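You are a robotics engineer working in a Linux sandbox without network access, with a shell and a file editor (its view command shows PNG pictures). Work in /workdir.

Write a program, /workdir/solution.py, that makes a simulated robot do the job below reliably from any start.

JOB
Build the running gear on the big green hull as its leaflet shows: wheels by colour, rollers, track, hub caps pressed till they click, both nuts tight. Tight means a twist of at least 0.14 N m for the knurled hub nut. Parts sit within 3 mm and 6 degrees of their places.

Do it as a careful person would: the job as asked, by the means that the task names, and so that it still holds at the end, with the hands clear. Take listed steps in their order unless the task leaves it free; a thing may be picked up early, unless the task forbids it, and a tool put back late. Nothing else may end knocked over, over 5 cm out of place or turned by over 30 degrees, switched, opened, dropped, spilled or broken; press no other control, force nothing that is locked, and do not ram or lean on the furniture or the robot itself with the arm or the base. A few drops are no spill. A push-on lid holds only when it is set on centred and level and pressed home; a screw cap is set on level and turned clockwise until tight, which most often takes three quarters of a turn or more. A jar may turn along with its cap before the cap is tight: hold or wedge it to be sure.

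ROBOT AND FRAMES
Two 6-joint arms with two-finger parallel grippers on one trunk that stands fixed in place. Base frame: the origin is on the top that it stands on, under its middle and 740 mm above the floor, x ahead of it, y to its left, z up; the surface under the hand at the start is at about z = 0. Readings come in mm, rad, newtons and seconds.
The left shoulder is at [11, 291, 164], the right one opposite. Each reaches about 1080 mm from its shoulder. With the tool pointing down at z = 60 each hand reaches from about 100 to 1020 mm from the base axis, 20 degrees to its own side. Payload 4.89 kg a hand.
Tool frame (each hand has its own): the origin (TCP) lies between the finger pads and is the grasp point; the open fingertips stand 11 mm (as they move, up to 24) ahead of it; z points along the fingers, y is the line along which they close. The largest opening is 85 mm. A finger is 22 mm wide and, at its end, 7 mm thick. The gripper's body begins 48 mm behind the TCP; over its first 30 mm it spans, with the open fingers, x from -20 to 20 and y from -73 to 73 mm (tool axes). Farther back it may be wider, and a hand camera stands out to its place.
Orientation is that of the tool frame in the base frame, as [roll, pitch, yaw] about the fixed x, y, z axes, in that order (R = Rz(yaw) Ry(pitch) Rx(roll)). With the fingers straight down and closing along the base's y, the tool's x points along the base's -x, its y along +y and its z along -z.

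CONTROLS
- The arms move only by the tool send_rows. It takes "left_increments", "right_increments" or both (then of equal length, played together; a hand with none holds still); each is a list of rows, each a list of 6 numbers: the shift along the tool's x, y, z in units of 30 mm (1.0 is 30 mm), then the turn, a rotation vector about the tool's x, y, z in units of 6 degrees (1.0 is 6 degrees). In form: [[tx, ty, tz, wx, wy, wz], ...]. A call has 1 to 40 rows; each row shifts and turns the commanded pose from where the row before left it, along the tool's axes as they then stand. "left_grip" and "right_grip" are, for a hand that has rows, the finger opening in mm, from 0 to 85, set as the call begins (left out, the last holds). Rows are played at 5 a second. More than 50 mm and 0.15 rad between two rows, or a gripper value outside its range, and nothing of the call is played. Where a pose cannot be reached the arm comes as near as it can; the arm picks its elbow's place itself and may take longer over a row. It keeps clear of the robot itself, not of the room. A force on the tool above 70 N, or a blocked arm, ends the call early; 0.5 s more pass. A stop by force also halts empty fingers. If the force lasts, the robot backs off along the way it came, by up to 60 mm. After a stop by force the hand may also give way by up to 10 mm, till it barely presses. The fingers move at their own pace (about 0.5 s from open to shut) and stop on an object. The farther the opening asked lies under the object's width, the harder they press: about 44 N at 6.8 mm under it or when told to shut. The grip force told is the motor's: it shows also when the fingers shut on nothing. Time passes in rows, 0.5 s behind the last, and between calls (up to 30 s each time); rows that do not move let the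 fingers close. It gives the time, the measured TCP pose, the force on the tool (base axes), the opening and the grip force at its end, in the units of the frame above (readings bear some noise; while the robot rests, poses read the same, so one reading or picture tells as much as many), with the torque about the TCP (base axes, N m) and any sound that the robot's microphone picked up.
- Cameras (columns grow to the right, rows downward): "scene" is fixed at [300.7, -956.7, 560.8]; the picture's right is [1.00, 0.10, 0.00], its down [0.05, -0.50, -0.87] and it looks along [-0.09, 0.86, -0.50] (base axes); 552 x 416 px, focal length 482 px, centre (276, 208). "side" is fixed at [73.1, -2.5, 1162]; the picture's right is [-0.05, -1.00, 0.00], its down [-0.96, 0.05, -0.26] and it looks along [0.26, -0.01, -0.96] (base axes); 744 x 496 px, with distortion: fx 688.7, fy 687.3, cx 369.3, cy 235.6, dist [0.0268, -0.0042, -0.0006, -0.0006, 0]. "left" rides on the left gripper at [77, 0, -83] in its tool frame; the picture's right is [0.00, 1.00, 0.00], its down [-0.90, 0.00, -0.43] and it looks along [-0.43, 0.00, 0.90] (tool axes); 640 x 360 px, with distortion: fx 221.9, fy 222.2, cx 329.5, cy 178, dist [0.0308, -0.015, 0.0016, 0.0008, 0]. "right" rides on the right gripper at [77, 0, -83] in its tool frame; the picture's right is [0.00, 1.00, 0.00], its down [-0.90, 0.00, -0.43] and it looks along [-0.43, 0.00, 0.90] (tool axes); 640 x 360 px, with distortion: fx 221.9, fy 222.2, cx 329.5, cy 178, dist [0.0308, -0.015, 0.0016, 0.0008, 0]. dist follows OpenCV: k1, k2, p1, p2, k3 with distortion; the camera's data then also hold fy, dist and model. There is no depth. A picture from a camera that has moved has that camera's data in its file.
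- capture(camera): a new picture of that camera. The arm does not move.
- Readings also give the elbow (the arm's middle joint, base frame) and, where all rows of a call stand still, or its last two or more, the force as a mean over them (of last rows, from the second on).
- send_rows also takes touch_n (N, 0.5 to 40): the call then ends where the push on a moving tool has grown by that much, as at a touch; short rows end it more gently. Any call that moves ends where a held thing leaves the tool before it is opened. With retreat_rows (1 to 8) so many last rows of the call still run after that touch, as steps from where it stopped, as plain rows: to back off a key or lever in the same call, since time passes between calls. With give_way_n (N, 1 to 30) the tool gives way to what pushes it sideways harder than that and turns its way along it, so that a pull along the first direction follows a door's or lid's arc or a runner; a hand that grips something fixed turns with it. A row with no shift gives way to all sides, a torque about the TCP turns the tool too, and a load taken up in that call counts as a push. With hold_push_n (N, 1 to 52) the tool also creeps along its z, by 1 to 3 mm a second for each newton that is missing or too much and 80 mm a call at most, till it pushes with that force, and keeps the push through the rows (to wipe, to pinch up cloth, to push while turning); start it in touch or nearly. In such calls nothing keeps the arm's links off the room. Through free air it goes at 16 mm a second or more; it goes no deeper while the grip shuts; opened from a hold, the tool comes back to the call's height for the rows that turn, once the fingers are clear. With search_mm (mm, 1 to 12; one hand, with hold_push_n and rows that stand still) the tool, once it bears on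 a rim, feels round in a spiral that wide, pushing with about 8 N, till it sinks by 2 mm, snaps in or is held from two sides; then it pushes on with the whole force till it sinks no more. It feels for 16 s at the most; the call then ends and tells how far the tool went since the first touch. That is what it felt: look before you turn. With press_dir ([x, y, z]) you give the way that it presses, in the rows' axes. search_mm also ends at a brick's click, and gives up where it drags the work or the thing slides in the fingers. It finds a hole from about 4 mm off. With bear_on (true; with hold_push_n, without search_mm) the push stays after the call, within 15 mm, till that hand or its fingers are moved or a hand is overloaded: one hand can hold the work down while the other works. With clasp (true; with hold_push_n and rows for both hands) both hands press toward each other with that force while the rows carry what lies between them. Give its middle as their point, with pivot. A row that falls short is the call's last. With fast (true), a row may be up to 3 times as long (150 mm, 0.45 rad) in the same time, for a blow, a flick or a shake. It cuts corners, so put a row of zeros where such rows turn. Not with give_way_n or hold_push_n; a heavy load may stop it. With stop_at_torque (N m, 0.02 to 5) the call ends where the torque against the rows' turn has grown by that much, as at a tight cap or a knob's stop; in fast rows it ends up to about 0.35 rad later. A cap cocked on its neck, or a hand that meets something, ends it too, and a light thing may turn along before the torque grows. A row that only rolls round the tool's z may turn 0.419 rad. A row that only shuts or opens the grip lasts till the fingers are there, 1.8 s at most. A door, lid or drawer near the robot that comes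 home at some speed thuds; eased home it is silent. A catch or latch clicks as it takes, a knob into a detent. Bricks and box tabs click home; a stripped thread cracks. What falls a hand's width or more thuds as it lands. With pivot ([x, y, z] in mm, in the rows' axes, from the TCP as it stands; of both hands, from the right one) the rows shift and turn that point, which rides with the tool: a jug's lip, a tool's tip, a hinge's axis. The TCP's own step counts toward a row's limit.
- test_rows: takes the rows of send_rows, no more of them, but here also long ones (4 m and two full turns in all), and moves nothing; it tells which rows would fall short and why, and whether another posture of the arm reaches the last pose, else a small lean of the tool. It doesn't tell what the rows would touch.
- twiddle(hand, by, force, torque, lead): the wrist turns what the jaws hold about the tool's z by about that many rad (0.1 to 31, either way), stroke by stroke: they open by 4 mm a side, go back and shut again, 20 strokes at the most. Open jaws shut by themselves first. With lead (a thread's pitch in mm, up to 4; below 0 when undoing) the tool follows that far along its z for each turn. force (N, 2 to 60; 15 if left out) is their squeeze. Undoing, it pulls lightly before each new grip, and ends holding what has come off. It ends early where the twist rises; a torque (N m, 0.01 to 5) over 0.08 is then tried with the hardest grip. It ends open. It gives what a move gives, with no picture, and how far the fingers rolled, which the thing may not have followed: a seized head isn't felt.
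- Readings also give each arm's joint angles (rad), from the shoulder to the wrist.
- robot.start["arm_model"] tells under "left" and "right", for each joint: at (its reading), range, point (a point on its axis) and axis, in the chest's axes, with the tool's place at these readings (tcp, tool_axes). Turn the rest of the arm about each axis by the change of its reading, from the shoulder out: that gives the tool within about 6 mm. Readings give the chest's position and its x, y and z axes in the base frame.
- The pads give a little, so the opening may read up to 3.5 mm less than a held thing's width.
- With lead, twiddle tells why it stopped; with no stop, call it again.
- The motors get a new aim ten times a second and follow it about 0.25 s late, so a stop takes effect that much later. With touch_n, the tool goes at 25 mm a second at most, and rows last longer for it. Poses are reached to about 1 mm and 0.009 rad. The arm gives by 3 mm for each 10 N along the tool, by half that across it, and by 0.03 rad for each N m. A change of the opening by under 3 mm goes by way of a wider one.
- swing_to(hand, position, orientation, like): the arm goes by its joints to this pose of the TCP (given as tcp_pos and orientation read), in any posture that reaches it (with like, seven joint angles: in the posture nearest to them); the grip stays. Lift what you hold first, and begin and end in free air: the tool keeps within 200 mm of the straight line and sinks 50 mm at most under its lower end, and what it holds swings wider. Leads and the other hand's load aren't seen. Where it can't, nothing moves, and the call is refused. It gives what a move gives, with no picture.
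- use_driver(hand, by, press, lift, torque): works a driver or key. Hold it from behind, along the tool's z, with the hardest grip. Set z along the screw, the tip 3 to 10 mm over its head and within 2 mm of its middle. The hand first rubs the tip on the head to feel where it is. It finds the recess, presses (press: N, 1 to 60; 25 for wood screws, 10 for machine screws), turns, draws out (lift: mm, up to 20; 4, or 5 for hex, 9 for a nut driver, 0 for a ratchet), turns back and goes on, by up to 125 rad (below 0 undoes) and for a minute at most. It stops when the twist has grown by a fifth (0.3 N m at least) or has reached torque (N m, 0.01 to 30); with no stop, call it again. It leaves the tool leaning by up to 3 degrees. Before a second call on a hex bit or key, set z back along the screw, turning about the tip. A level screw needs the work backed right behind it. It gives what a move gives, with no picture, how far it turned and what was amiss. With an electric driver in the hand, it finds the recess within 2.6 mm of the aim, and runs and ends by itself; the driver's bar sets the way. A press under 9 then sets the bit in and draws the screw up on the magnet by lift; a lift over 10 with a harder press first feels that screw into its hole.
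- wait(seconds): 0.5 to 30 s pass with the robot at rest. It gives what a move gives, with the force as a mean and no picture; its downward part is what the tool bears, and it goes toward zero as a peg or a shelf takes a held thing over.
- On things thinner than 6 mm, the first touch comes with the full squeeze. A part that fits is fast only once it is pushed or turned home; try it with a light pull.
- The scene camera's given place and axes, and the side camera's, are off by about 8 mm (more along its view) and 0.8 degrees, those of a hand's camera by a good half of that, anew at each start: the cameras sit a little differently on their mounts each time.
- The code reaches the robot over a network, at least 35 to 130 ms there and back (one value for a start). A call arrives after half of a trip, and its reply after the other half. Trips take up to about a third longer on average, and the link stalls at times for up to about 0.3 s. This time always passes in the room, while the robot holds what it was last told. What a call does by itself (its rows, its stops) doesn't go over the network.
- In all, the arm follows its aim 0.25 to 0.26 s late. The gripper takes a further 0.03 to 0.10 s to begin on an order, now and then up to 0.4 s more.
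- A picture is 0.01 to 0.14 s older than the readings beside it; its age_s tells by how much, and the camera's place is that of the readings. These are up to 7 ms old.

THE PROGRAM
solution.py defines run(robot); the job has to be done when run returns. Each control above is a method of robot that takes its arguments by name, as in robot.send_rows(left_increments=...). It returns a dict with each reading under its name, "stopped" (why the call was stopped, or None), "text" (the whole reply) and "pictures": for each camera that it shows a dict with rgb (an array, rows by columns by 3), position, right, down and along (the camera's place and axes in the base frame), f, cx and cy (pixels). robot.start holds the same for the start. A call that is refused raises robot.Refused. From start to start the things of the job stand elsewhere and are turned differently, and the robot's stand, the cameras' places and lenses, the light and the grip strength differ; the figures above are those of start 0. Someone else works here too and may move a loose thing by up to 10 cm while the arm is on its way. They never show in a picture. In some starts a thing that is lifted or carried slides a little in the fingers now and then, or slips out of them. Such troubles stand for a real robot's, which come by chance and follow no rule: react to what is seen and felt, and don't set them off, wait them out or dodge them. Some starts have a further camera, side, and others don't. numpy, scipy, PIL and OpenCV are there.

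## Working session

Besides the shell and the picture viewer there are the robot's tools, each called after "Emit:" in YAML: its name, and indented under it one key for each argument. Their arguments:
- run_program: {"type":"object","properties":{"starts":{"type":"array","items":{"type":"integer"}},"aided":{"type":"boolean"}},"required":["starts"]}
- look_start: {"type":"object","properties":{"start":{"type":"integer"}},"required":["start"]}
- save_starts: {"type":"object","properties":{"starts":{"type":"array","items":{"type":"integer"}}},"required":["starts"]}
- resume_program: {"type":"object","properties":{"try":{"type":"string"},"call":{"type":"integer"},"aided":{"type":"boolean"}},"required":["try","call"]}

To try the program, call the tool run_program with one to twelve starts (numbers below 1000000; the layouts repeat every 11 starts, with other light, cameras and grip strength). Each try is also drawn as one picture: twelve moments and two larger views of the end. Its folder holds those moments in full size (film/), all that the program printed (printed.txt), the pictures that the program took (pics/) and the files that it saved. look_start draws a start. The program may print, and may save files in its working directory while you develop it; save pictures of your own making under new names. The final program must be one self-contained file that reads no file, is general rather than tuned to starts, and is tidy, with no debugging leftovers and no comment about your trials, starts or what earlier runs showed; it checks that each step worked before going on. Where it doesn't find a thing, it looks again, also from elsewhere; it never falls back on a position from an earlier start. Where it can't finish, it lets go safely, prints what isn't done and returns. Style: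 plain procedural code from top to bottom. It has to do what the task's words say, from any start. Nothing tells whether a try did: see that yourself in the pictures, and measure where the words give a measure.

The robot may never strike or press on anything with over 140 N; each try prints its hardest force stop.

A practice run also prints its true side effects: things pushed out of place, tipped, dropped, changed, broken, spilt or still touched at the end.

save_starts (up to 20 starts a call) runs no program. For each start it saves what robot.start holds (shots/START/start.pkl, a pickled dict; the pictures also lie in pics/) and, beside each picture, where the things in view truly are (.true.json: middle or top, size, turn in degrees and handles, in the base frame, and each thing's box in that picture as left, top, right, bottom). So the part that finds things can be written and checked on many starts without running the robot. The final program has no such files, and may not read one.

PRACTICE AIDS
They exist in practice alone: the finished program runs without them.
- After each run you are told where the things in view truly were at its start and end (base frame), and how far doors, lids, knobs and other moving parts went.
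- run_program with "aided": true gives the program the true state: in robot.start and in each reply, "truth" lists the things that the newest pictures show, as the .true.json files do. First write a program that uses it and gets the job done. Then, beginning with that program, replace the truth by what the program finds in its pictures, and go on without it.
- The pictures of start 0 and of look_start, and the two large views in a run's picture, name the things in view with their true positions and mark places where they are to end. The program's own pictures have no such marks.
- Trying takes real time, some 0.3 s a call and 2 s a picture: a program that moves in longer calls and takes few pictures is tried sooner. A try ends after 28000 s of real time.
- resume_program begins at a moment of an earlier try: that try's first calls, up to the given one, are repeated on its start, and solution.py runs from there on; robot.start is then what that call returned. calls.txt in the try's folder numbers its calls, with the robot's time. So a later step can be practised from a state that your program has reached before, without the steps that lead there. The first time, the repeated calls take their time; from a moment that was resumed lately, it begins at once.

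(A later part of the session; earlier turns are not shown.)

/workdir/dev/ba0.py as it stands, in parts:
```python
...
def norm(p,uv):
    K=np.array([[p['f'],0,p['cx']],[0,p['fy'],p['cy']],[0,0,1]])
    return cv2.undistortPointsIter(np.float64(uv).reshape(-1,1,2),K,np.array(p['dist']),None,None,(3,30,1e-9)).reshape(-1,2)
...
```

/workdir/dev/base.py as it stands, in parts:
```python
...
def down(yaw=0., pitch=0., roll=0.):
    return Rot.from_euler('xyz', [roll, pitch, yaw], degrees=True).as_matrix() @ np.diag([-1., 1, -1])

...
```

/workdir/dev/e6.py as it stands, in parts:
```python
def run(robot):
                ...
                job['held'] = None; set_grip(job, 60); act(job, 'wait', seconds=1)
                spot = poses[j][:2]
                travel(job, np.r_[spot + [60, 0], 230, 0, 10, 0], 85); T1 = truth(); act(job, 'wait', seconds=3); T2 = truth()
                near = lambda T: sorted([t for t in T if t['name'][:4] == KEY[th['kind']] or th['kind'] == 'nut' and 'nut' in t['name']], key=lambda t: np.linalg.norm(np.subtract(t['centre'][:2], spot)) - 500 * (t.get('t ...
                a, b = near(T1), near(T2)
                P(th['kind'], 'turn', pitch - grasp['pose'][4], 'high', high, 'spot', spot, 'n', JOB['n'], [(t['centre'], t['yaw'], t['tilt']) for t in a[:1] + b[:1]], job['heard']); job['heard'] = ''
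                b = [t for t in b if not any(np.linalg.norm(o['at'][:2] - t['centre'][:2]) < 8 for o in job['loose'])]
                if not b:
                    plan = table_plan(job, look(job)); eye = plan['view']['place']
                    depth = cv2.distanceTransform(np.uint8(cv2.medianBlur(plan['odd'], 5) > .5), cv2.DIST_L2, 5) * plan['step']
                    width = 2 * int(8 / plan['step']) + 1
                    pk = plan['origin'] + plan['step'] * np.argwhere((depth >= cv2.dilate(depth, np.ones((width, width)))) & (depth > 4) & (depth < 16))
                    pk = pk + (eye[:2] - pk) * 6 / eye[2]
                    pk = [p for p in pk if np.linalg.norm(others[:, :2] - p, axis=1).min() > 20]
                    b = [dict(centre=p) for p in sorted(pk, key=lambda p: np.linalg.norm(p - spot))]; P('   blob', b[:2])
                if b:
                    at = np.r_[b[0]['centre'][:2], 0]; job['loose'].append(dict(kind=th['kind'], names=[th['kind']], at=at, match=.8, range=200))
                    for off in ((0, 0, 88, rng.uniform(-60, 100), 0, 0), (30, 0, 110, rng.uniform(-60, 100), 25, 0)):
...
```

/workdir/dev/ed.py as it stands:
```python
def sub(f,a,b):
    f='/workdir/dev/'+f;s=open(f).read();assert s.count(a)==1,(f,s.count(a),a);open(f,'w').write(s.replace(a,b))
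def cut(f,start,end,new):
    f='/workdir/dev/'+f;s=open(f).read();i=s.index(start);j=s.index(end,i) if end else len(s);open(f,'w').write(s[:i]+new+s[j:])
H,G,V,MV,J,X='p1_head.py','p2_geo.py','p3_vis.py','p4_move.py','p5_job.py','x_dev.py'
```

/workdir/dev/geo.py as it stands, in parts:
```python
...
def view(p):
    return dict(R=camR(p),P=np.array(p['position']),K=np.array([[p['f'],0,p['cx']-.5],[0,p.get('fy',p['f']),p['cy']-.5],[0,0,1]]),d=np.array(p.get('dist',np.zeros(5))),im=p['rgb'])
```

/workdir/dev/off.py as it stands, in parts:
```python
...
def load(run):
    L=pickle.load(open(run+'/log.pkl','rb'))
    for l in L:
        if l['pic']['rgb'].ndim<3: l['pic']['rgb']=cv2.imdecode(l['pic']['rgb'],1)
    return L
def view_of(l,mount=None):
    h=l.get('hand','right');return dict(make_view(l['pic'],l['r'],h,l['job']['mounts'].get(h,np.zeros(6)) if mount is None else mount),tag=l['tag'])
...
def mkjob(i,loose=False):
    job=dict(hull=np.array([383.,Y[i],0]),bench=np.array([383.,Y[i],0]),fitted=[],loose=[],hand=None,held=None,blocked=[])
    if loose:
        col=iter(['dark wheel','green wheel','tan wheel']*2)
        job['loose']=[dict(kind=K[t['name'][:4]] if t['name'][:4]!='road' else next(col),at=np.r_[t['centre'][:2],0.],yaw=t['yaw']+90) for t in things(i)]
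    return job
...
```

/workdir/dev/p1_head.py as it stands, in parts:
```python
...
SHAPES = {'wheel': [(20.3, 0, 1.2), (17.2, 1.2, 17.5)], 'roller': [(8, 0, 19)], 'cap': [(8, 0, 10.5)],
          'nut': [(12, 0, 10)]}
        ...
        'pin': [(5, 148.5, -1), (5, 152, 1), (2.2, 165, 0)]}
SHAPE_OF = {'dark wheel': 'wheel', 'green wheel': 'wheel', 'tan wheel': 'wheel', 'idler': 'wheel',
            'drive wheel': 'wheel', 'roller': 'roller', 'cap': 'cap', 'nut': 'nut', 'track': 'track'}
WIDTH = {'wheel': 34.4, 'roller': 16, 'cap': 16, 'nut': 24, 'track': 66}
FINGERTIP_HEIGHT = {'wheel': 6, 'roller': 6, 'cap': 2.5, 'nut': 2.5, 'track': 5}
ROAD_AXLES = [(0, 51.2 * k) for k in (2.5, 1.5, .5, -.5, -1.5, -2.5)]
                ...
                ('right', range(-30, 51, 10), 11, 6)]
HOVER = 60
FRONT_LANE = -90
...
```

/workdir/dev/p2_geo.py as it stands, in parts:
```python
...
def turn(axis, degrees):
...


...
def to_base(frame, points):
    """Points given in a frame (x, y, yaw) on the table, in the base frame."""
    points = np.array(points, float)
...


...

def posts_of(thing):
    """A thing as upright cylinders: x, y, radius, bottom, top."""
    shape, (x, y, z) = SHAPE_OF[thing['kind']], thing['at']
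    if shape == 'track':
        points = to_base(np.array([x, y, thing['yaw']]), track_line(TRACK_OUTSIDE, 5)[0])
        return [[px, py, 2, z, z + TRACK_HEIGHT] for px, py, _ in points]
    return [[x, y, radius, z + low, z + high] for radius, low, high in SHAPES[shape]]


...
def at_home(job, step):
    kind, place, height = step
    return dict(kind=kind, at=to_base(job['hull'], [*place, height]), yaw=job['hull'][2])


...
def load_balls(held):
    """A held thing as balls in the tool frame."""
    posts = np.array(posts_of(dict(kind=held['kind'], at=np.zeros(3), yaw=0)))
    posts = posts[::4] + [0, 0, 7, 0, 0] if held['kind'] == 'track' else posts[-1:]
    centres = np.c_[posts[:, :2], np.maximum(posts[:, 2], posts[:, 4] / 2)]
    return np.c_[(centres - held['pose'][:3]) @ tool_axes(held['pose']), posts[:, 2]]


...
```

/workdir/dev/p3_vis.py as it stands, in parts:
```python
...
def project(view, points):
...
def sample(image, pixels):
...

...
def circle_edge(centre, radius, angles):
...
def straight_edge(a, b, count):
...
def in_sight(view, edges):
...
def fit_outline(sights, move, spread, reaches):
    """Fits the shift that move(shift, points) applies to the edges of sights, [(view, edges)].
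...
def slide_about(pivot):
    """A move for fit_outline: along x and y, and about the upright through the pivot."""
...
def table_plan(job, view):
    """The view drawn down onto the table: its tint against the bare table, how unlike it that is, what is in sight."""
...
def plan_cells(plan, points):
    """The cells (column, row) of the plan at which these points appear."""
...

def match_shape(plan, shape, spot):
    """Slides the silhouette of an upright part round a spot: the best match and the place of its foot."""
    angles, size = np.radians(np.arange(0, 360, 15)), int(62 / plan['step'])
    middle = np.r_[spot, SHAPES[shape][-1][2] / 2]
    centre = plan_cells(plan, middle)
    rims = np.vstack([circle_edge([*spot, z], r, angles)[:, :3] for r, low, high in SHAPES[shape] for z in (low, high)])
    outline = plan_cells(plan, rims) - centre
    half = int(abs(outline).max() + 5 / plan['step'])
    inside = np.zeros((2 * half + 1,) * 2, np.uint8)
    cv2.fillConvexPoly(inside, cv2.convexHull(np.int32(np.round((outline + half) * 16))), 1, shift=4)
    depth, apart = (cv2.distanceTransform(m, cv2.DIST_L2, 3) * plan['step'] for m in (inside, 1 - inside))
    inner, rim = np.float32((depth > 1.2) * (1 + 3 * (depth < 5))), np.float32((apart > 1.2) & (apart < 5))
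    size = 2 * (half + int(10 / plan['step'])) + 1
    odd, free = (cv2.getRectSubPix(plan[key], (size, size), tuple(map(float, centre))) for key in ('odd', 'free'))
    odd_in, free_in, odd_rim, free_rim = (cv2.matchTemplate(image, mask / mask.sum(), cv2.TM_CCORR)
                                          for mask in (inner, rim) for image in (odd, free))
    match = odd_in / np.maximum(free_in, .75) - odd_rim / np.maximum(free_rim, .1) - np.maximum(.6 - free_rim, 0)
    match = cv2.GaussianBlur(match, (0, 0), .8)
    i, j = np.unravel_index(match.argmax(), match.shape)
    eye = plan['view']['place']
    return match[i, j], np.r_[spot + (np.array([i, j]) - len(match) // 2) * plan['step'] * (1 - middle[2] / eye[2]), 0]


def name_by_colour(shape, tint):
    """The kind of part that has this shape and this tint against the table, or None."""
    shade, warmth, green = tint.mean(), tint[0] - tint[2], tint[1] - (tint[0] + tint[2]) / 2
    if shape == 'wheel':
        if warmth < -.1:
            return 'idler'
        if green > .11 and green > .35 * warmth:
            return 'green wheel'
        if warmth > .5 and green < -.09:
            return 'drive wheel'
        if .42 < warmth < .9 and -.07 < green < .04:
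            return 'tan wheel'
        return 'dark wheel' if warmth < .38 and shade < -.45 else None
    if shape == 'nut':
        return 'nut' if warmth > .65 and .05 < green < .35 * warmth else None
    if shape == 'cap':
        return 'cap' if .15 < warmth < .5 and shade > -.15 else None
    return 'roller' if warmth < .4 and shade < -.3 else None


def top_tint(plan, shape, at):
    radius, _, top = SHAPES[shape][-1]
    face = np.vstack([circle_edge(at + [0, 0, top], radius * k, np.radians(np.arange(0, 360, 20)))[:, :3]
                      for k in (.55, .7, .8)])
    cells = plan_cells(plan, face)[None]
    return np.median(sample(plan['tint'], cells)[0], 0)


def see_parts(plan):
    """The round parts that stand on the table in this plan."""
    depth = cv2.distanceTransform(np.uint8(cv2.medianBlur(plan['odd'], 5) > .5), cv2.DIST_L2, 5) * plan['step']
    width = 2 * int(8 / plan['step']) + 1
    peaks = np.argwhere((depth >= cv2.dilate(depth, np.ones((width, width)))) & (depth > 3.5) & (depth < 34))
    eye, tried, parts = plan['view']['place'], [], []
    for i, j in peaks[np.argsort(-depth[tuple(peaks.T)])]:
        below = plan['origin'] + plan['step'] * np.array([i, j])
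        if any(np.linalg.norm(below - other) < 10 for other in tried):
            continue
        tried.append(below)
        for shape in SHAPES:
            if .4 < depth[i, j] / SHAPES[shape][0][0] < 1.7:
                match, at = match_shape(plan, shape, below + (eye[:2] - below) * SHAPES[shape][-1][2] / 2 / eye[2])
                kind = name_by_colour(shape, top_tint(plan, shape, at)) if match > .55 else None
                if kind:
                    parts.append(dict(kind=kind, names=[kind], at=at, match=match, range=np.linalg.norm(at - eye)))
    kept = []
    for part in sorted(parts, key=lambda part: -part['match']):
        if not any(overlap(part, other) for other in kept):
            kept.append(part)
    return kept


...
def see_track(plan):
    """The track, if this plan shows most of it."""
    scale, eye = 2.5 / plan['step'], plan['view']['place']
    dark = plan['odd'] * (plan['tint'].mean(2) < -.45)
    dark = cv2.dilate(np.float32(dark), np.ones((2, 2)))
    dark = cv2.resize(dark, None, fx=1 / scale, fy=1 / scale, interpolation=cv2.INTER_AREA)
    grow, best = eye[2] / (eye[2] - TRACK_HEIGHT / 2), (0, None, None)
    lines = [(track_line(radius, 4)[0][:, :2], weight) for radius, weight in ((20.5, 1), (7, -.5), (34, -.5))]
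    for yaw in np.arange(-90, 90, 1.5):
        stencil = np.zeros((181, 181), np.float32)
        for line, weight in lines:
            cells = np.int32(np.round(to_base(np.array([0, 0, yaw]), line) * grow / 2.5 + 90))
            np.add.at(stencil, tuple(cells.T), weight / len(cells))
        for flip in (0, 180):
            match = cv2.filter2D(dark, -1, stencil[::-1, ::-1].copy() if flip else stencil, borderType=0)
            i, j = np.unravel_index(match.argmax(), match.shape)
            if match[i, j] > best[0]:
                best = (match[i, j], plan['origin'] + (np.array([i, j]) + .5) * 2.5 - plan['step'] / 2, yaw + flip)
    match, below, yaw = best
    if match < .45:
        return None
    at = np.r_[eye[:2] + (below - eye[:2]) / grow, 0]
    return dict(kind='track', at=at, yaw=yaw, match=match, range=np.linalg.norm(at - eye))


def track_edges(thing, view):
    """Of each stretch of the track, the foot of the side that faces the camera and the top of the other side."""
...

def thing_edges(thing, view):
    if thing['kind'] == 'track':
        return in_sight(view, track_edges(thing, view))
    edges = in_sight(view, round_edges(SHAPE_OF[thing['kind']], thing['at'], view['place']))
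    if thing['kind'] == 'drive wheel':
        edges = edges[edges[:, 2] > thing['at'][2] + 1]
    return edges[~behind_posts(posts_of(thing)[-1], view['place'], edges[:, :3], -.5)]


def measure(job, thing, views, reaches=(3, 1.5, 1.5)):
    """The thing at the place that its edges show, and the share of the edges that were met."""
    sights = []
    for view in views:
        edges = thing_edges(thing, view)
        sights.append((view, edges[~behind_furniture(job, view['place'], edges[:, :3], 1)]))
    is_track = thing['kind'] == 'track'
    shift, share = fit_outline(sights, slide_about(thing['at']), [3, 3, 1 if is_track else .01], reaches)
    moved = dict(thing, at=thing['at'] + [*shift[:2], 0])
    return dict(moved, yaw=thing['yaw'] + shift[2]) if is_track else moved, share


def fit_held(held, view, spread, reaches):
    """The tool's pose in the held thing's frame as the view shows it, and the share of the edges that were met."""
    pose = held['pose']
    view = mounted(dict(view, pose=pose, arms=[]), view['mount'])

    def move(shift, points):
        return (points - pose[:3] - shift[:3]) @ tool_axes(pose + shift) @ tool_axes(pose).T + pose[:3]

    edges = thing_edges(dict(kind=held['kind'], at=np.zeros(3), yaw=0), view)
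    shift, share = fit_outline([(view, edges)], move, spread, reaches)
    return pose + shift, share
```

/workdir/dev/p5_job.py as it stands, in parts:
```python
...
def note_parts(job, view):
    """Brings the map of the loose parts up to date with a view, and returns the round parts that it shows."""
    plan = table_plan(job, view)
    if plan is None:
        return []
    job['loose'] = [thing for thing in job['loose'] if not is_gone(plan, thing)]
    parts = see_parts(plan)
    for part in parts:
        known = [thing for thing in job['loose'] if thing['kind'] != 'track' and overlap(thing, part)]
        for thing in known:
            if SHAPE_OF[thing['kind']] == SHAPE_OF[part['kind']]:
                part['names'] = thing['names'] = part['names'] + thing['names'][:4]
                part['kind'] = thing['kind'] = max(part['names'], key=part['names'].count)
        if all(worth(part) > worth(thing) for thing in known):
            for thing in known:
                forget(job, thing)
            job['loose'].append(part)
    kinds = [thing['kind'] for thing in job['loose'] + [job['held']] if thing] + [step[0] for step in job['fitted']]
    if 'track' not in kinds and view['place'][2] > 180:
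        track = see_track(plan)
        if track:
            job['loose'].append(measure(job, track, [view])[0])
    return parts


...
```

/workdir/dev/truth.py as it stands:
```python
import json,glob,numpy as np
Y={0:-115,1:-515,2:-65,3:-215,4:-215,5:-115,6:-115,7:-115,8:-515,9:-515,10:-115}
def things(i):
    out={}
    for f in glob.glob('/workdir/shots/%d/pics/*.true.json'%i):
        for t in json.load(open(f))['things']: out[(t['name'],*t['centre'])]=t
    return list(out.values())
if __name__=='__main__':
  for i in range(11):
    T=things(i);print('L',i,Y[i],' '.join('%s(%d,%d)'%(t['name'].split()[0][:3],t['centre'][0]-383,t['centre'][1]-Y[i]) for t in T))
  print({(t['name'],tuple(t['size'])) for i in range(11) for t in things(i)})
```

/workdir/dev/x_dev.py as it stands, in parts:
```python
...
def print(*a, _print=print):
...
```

```bash
cd /workdir && cp -r dev dev_bak_ctx7 2>/dev/null; rm -f dev_bak_ctx7/*.pkl; cat > dev/ed7.py <<'E'
exec(open('/workdir/dev/ed.py').read())
sub(H,"FINGERTIP_HEIGHT =","""LYING_TILT = {'wheel': 102, 'roller': 90, 'cap': 90, 'nut': 90}
FINGERTIP_HEIGHT =""")
sub(H,"HOVER = 60","""TIPPING_STYLE = ('right', [52], 14, 4)
HOVER = 60""")
sub(G,'''def posts_of(thing):
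    """A thing as upright cylinders: x, y, radius, bottom, top."""
    shape, (x, y, z) = SHAPE_OF[thing['kind']], thing['at']
''','''def make_thing(kind, at, yaw=0, tilt=0):
    """A part at a place.  Its tilt is 0 where it stands upright and 180 where it is upside down."""
    return dict(kind=kind, at=np.array(at, float), yaw=yaw, tilt=tilt)


def is_lying(thing):
    return 0 < thing['tilt'] < 180


def width_of(thing):
    """The width at which the fingers meet a thing."""
    shape = SHAPE_OF[thing['kind']]
    return 2 * SHAPES[shape][0][0] if thing['tilt'] else WIDTH[shape]


def rim_points(thing):
    """Points round the rims of a round part as it rests on the table."""
    shape, angles = SHAPES[SHAPE_OF[thing['kind']]], np.radians(np.arange(0, 360, 15))
    points = np.vstack([np.c_[radius * np.cos(angles), radius * np.sin(angles), 0 * angles + z - shape[-1][2] / 2]
                        for radius, low, high in shape for z in (low, high)])
    points = points @ turn('ZY', [thing['yaw'], thing['tilt']]).T
    return thing['at'] + points - [0, 0, points[:, 2].min()]


def posts_of(thing):
    """A thing as upright cylinders: x, y, radius, bottom, top."""
    shape, (x, y, z) = SHAPE_OF[thing['kind']], thing['at']
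    if thing['tilt']:
        points = rim_points(thing)
        return [[x, y, np.linalg.norm(points[:, :2] - [x, y], axis=1).max(), z, points[:, 2].max()]]
''')
sub(G,"return dict(kind=kind, at=to_base(job['hull'], [*place, height]), yaw=job['hull'][2])","return make_thing(kind, to_base(job['hull'], [*place, height]), job['hull'][2])")
sub(G,"posts_of(dict(kind=held['kind'], at=np.zeros(3), yaw=0))","posts_of(make_thing(held['kind'], [0, 0, 0]))")
sub(V,"thing_edges(dict(kind=held['kind'], at=np.zeros(3), yaw=0), view)","thing_edges(make_thing(held['kind'], [0, 0, 0]), view)")
cut(V,"def match_shape(","    half = int(abs(outline)",'''def match_shape(plan, thing):
    """Slides the silhouette of a round part about its place: the part where it matches best, and how well."""
    eye, rims = plan['view']['place'], rim_points(thing)
    middle = thing['at'] + [0, 0, rims[:, 2].max() / 2]
    centre = plan_cells(plan, middle)
    outline = plan_cells(plan, rims) - centre
''')
cut(V,"""    eye = plan['view']['place']
    return match[i, j], np.r_[spot""","def name_by_colour","""    at = thing['at'] + np.r_[(np.array([i, j]) - len(match) // 2) * plan['step'] * (1 - middle[2] / eye[2]), 0]
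    return dict(thing, at=at, match=match[i, j], range=np.linalg.norm(at - eye))


""")
cut(V,"def top_tint(","def see_parts(",'''def top_tint(plan, thing):
    radius, _, top = SHAPES[SHAPE_OF[thing['kind']]][-1]
    radii, height = ((1, 2, 3), radius) if is_lying(thing) else (radius * np.array([.55, .7, .8]), top)
    face = np.vstack([circle_edge(thing['at'] + [0, 0, height], r, np.radians(np.arange(0, 360, 20))) for r in radii])
    return np.median(sample(plan['tint'], plan_cells(plan, face[:, :3])[None])[0], 0)


def ways_to_rest(shape, fallen):
    """The yaws and tilts at which a shape shows different silhouettes; parts that have not fallen stand upright."""
    if shape not in fallen:
        return [(0, 0)]
    lying = [(yaw, LYING_TILT[shape]) for yaw in range(0, 360 if shape == 'wheel' else 180, 15)]
    return [(0, 0)] + lying + [(0, 180)] * (shape == 'wheel')


''')
sub(V,'''def see_parts(plan):
    """The round parts that stand on the table in this plan."""''','''def see_parts(plan, fallen):
    """The round parts on the table in this plan.  fallen tells for some shapes the kind of part that has fallen."""''')
cut(V,"        for shape in SHAPES:\n            if .4 < depth","    kept = []",'''        for shape, kind in (('wheel', 'idler'), ('roller', 'roller'), ('cap', 'cap'), ('nut', 'nut')):
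            if .35 < depth[i, j] / SHAPES[shape][0][0] < 1.7:
                at = np.r_[below + (eye[:2] - below) * SHAPES[shape][-1][2] / 2 / eye[2], 0]
                part = max((match_shape(plan, make_thing(fallen.get(shape, kind), at, *way))
                            for way in ways_to_rest(shape, fallen)), key=lambda part: part['match'])
                if not (shape == 'wheel' and is_lying(part)):
                    part['kind'] = name_by_colour(shape, top_tint(plan, part))
                if part['kind'] and part['match'] > .55:
                    parts.append(dict(part, names=[part['kind']]))
''')
sub(V,"return dict(kind='track', at=at, yaw=yaw, match=match,","return dict(make_thing('track', at, yaw), match=match,")
sub(V,'''def thing_edges(thing, view):
    if thing['kind'] == 'track':
        return in_sight(view, track_edges(thing, view))
''','''def silhouette_edges(thing, view):
    points = rim_points(thing)
    corners = points[cv2.convexHull(np.float32(project(view, points)), returnPoints=False).ravel()]
    return np.vstack([straight_edge(a, b, 1 + int(np.linalg.norm(b - a) / 3))
                      for a, b in zip(corners, np.roll(corners, 1, axis=0))])


def thing_edges(thing, view):
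    if thing['kind'] == 'track':
        return in_sight(view, track_edges(thing, view))
    if thing['tilt']:
        return in_sight(view, silhouette_edges(thing, view))
''')
cut(V,"    is_track = thing['kind'] == 'track'\n","def fit_held(",'''    turning = 1 if thing['kind'] == 'track' else 10 if is_lying(thing) else .01
    shift, share = fit_outline(sights, slide_about(thing['at']), [3, 3, turning], reaches)
    return dict(thing, at=thing['at'] + [*shift[:2], 0], yaw=thing['yaw'] + shift[2]), share


def shows_underside(thing, view):
    """Whether a small standing part is upside down: a cap or a roller then shows its hole, a nut lacks its groove."""
    top = thing['at'] + [0, 0, SHAPES[thing['kind']][-1][2]]
    radii = (7, 8.5) if thing['kind'] == 'nut' else (1.5, 4.7)
    rings = np.array([circle_edge(top, radius, np.radians(np.arange(0, 360, 6)))[:, :3] for radius in radii])
    inner, outer = np.log(sample(view['soft'], project(view, rings)).mean(2) ** 2 + 4)
    return np.median(inner - outer) < (.02 if thing['kind'] == 'nut' else -.15)


''')
sub(J,"parts = see_parts(plan)","parts = see_parts(plan, job['fallen'])")
E
python3 dev/ed7.py && sed -i "s/job=dict(hull=np.array(\[383.,Y\[i\],0\]),/job=dict(fallen={},hull=np.array([383.,Y[i],0]),/; s/job\['loose'\]=\[dict(kind=/job['loose']=[dict(tilt=0,kind=/" dev/off.py
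cat > dev/t65.py <<'E'
import sys,pickle,numpy as np,glob
exec(open('/workdir/dev/off.py').read())
cv2.setNumThreads(1)
C=pickle.load(open('/workdir/dev/closes.pkl','rb'))
for s,i,t in [(2,51,180),(2,55,180),(2,21,180),(0,21,0),(2,52,180),(2,56,180),(2,22,180),(0,22,0)]:
    l=pickle.load(open('/workdir/runs/018_start%d/log.pkl'%s,'rb'))[i]; C.append(dict(l,s=s,th=l['job']['loose'][-1],tilt=t))
R={}; Q={}
for l in C:
    th=l['th']; shape=SHAPE_OF[th['kind']]
    l=dict(l,pic=dict(l['pic'],rgb=cv2.imdecode(l['pic']['rgb'],1))); v=view_of(l); job=l['job']
    plan=table_plan(job,v)
    ms=[match_shape(plan,make_thing(th['kind'],th['at'],*w)) for w in ways_to_rest(shape,[shape])]
    sh=lambda m:measure(job,m,[v])[1]
    b=max(ms[1:],key=lambda m:m['match'])
    Q.setdefault(shape,[]).append((ms[0]['match']-b['match'],sh(ms[0])-sh(b),ms[0]['match']))
    if shape!='nut': continue
    th,share=measure(job,ms[0],[v]); top=10
    rs=np.arange(0,12.1,.25); ang=np.radians(np.arange(0,360,6))
    P=np.array([circle_edge(th['at']+[0,0,top],r,ang)[:,:3] for r in rs])
    prof=np.log(sample(v['soft'],project(v,P)).mean(2)**2+4); f=lambda r:prof[int(r*4)]
    R.setdefault(l['tilt'],[]).append([np.median(f(7)-f(8.5)),np.median(np.minimum(f(7),f(10))-f(8.5)),np.median((f(7.25)+f(9.75))/2-f(8.5)),np.median(np.max([(f(r-1.25)+f(r+1.25))/2-f(r) for r in (8.25,8.5,8.75)],0)),np.mean((f(7.25)+f(9.75))/2-f(8.5))])
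np.set_printoptions(precision=3)
for k,r in R.items(): print(k,len(r)); print(np.sort(r,0)[[0,1,2,-3,-2,-1]])
for k,r in Q.items(): print(k,len(r)); print(np.percentile(r,[0,5,25,50,100],axis=0).T)
E
time python3 dev/t65.py
```

```text
0 73
[[-0.015 -0.015  0.039  0.04   0.031]
 [ 0.004  0.004  0.041  0.044  0.038]
 [ 0.018  0.018  0.042  0.045  0.043]
 [ 0.272  0.195  0.221  0.253  0.202]
 [ 0.312  0.262  0.255  0.265  0.26 ]
 [ 0.317  0.291  0.268  0.271  0.295]]
180 8
[[-0.019 -0.019  0.006  0.008  0.007]
 [-0.017 -0.017  0.006  0.008  0.008]
 [-0.017 -0.017  0.011  0.014  0.01 ]
 [ 0.    -0.014  0.011  0.015  0.012]
 [ 0.005 -0.007  0.012  0.016  0.013]
 [ 0.012 -0.006  0.014  0.019  0.013]]
wheel 115
[[-0.02   0.006  0.032  0.054  0.188]
 [-0.044  0.041  0.121  0.194  0.596]
 [ 0.717  0.886  0.935  0.957  0.985]]
roller 46
[[0.016 0.063 0.09  0.095 0.122]
 [0.111 0.212 0.278 0.374 0.553]
 [0.873 0.921 0.934 0.944 0.967]]
cap 50
[[-0.022 -0.019 -0.01  -0.005  0.049]
 [-0.012  0.025  0.152  0.206  0.475]
 [ 0.843  0.884  0.914  0.93   0.962]]
nut 81
[[0.035 0.077 0.112 0.135 0.336]
 [0.084 0.169 0.305 0.373 0.682]
 [0.81  0.864 0.941 0.961 0.981]]
real	4m58.020s
user	4m38.064s
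sys	0m6.123s
```

```bash
cd /workdir && cat > dev/ed7.py <<'E'
exec(open('/workdir/dev/ed.py').read())
cut(V,"def ways_to_rest(","def see_parts(",'''def match_fallen(job, plan, thing):
    """Matches a part that may stand, lie or be upside down, and takes what its edges bear out best."""
    shape = SHAPE_OF[thing['kind']]
    lying = [match_shape(plan, dict(thing, yaw=yaw, tilt=LYING_TILT[shape]))
             for yaw in range(0, 360 if shape == 'wheel' else 180, 15)]
    trials = [match_shape(plan, dict(thing, tilt=tilt)) for tilt in ((0, 180) if shape == 'wheel' else (0,))]
    trials.append(max(lying, key=lambda part: part['match']))
    return max(trials, key=lambda part: part['match'] + measure(job, part, [plan['view']], (2, 1.5))[1] / 2)


''')
sub(V,'''def see_parts(plan, fallen):
    """The round parts on the table in this plan.  fallen tells for some shapes the kind of part that has fallen."""''','''def see_parts(job, plan):
    """The round parts on the table in this plan.  They stand upright, unless one of their shape has fallen."""''')
cut(V,"        for shape, kind in (('wheel', 'idler')","                if not (shape ==",'''        for shape in SHAPES:
            if .35 < depth[i, j] / SHAPES[shape][0][0] < 1.7:
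                at = np.r_[below + (eye[:2] - below) * SHAPES[shape][-1][2] / 2 / eye[2], 0]
                part = make_thing(job['fallen'].get(shape, shape), at)
                part = match_fallen(job, plan, part) if shape in job['fallen'] else match_shape(plan, part)
''')
sub(H,"""SHAPE_OF = {'dark wheel': 'wheel', 'green wheel': 'wheel', 'tan wheel': 'wheel', 'idler': 'wheel',
            'drive wheel': 'wheel', 'roller'""","""SHAPE_OF = {'wheel': 'wheel', 'dark wheel': 'wheel', 'green wheel': 'wheel', 'tan wheel': 'wheel', 'idler': 'wheel',
            'drive wheel': 'wheel', 'roller'""")
cut(V,"    radii = (7, 8.5) if","def fit_held(",'''    radii = (7.25, 8.5, 9.75) if thing['kind'] == 'nut' else (1.5, 4.7, 1.5)
    rings = np.array([circle_edge(top, radius, np.radians(np.arange(0, 360, 6)))[:, :3] for radius in radii])
    light = np.log(sample(view['soft'], project(view, rings)).mean(2) ** 2 + 4)
    return np.median((light[0] + light[2]) / 2 - light[1]) < (.026 if thing['kind'] == 'nut' else -.15)


''')
sub(J,"parts = see_parts(plan, job['fallen'])","parts = see_parts(job, plan)")
E
python3 dev/ed7.py
cat > dev/t66.py <<'E'
import sys,pickle,numpy as np,glob
exec(open('/workdir/dev/off.py').read())
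cv2.setNumThreads(1); np.set_printoptions(precision=1)
ims=[]
for s in map(int,sys.argv[1:]):
    L=load('/workdir/runs/018_start%d'%s)
    for i,l in enumerate(L):
        if l['tag'].startswith('close'):
            v=view_of(l); job=l['job']; th=job['loose'][-1]; shape=SHAPE_OF[th['kind']]; job['fallen']={shape:th['kind']}
            t0=time.time(); plan=table_plan(job,v); parts=[p for p in see_parts(job,plan) if np.linalg.norm(p['at']-th['at'])<15]; dt=time.time()-t0
            T=[t for t in l['truth'] if np.linalg.norm(t['centre'][:2]-th['at'][:2])<10]
            o=''
            for p in parts:
                m,share=measure(job,p,[v]); und=not m['tilt'] and SHAPE_OF[m['kind']]!='wheel' and shows_underside(m,v)
                o+=' | %s tilt %d%s yaw %.0f m%.2f s%.2f %s'%(m['kind'],m['tilt'],'U'*int(und),m['yaw'],m['match'],share,m['at'][:2]-T[0]['centre'][:2] if T else '')
            print(s,i,th['kind'],'true',(T[0]['tilt'],T[0]['yaw']) if T else '?',o,'%.1fs'%dt)
E
(python3 dev/t66.py 0 2 > v/o1.txt &  python3 dev/t66.py 5 6 > v/o2.txt; wait); cat v/o1.txt v/o2.txt | cut -c1-130
```

```text
0 21 nut true ?  | nut tilt 0 yaw -0 m0.90 s1.00  6.2s
0 22 nut true ?  | nut tilt 0 yaw 0 m0.95 s0.79  3.1s
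0 25 roller true (90, 103.0)  | roller tilt 90 yaw 12 m0.97 s0.89 [0.8 0.2] 4.3s
0 30 idler true (180, -81.0)  | idler tilt 102 yaw 335 m0.91 s0.66 [-1.5 -0.7] 3.7s
0 31 idler true (180, -81.0)  | idler tilt 180 yaw -0 m0.98 s0.54 [-0.8 -0. ] 6.0s
0 34 tan wheel true (180, -93.0)  | tan wheel tilt 180 yaw 0 m0.75 s0.73 [0.  1.4] 7.6s
0 35 tan wheel true (180, -93.0)  | tan wheel tilt 180 yaw -0 m0.84 s1.00 [ 0.4 -0.3] 6.9s
0 38 green wheel true (180, -172.0)  | green wheel tilt 180 yaw 0 m0.96 s0.69 [0.1 0.5] 6.7s
0 39 green wheel true (180, -172.0)  | green wheel tilt 180 yaw 0 m0.97 s0.54 [-0.1 -0.6] 6.7s
0 42 dark wheel true (0, -51.0)  | dark wheel tilt 0 yaw -0 m0.98 s0.80 [ 0.1 -0.1] 5.3s
0 45 cap true (0, 73.0)  | cap tilt 0 yaw -0 m0.68 s0.68 [-0.3  0.5] 5.9s
0 46 cap true (0, 73.0)  | cap tilt 0 yaw 0 m0.72 s0.91 [-0.2  0. ] 5.5s
0 51 cap true (90, -115.0)  | cap tilt 0 yaw 0 m0.61 s0.71 [-0.8  0.7] 3.9s
0 54 drive wheel true (180, -109.0)  | drive wheel tilt 180 yaw -0 m0.63 s0.71 [0.4 1.1] 10.3s
0 55 drive wheel true (180, -109.0)  | drive wheel tilt 180 yaw -0 m0.93 s0.62 [0.2 0. ] 6.1s
2 21 nut true ?  | nut tilt 0U yaw -0 m0.97 s1.00  7.9s
2 22 nut true ?  | nut tilt 0U yaw 0 m0.94 s1.00  10.6s
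2 28 roller true (90, -88.0)  | roller tilt 90 yaw 2 m0.94 s1.00 [-1.1 -0.7] 4.1s
2 34 cap true ?  | cap tilt 0U yaw -0 m0.97 s1.00  4.8s
2 37 green wheel true (0, 85.0)  | green wheel tilt 0 yaw 0 m0.98 s0.77 [ 0.3 -0.5] 5.2s
2 38 green wheel true (0, 85.0)  | green wheel tilt 0 yaw -0 m0.94 s0.73 [ 0.4 -0.3] 4.1s
2 41 dark wheel true (0, 73.0)  | dark wheel tilt 0 yaw -0 m0.98 s0.89 [-0.4  0.3] 4.7s
2 45 cap true ?  8.3s
2 46 cap true ?  | cap tilt 90 yaw 44 m0.75 s0.47  9.8s
2 51 cap true (180, -86.0)  | cap tilt 0U yaw -0 m0.92 s0.97 [1.1 0.8] 4.8s
2 52 cap true (180, -86.0)  | cap tilt 0U yaw 0 m0.91 s0.75 [-0.1  0.6] 5.7s
2 55 cap true (180, -170.0)  | cap tilt 0U yaw -0 m0.93 s0.80 [0.7 0.2] 4.5s
2 56 cap true (180, -170.0)  | cap tilt 0U yaw 0 m0.97 s0.78 [ 0.3 -0.9] 9.4s
2 60 dark wheel true ?  4.9s
2 61 dark wheel true ?  5.3s
2 65 tan wheel true ?  5.3s
2 66 tan wheel true ?  6.9s
5 21 nut true ?  | nut tilt 90 yaw 142 m0.87 s0.98  7.6s
5 22 nut true ?  | nut tilt 90 yaw 141 m0.94 s0.95  11.9s
5 26 nut true ?  | nut tilt 0U yaw 0 m0.95 s0.77  4.0s
5 29 roller true (90, 59.0)  4.5s
5 34 cap true ?  4.4s
5 35 cap true ?  15.5s
5 38 dark wheel true (0, -170.0)  | dark wheel tilt 0 yaw -0 m0.93 s0.72 [-0.5 -0.3] 6.1s
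5 43 green wheel true (180, 174.0)  | green wheel tilt 180 yaw 0 m0.87 s0.74 [0.3 0.5] 18.1s
5 44 green wheel true (180, 174.0)  | green wheel tilt 180 yaw 0 m0.96 s0.56 [-0.6  0.8] 4.6s
5 47 dark wheel true (180, -122.0)  | dark wheel tilt 180 yaw -0 m0.91 s0.92 [0.5 0.2] 7.6s
5 48 dark wheel true (180, -122.0)  | dark wheel tilt 180 yaw -0 m0.95 s0.82 [0.5 0.7] 7.7s
5 51 cap true (0, -95.0)  | cap tilt 0 yaw 0 m0.94 s0.93 [-0.8 -0. ] 3.4s
5 52 cap true (0, -95.0)  | cap tilt 0 yaw -0 m0.95 s0.59 [-0.5  0.1] 8.5s
5 58 drive wheel true (180, -174.0)  | drive wheel tilt 180 yaw 0 m0.65 s0.66 [-0.3 -0.4] 6.3s
5 59 drive wheel true (180, -174.0)  | drive wheel tilt 180 yaw 0 m0.73 s0.73 [-0.7 -0.4] 5.8s
5 62 tan wheel true (180, -129.0)  | tan wheel tilt 180 yaw 0 m0.87 s0.73 [0.7 1. ] 5.7s
5 63 tan wheel true (180, -129.0)  | tan wheel tilt 180 yaw -0 m0.91 s1.00 [-0.2 -0.5] 6.8s
5 66 cap true (180, 57.0)  0.3s
5 69 green wheel true (0, -104.0)  | green wheel tilt 0 yaw 0 m0.98 s0.68 [-0.5 -0.7] 11.9s
5 70 green wheel true (0, -104.0)  | green wheel tilt 0 yaw 0 m0.98 s0.95 [-0.7 -0.8] 9.2s
6 23 nut true ?  | nut tilt 0U yaw 0 m0.93 s0.82  1.1s
6 29 roller true (90, -96.0)  | roller tilt 90 yaw -7 m0.94 s0.92 [0.9 1. ] 2.6s
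6 30 roller true (90, -96.0)  | roller tilt 90 yaw -6 m0.95 s0.81 [1.5 1.1] 10.9s
6 33 green wheel true (180, -58.0)  | green wheel tilt 180 yaw 0 m0.89 s0.73 [1.5 0.2] 4.0s
6 34 green wheel true (180, -58.0)  | green wheel tilt 180 yaw -0 m0.97 s0.60 [ 0.9 -0.7] 5.2s
6 39 tan wheel true (180, 163.0)  | tan wheel tilt 180 yaw 0 m0.85 s0.61 [2.1 1.1] 2.6s
6 40 tan wheel true (180, 163.0)  | tan wheel tilt 180 yaw -0 m0.81 s0.86 [0.3 1. ] 10.0s
6 45 dark wheel true (0, -98.0)  | dark wheel tilt 0 yaw -0 m0.92 s0.94 [0.8 0.3] 3.7s
6 48 drive wheel true (102, 126.0)  | drive wheel tilt 102 yaw 34 m0.64 s0.71 [ 0.5 -0.4] 19.1s
6 52 cap true ?  | cap tilt 0 yaw 0 m0.96 s0.82  4.1s
6 53 cap true ?  | cap tilt 0 yaw 0 m0.97 s1.00  4.7s
6 56 green wheel true (176, 14.0)  | green wheel tilt 180 yaw -0 m0.69 s0.65 [-0.6  1.8] 3.8s
6 57 green wheel true (176, 14.0)  | green wheel tilt 180 yaw 0 m0.67 s0.67 [-0.9  0.8] 4.0s
6 61 cap true ?  | cap tilt 0 yaw -0 m0.95 s0.78  3.6s
6 62 cap true ?  | cap tilt 0 yaw 0 m0.97 s0.62  4.4s
```

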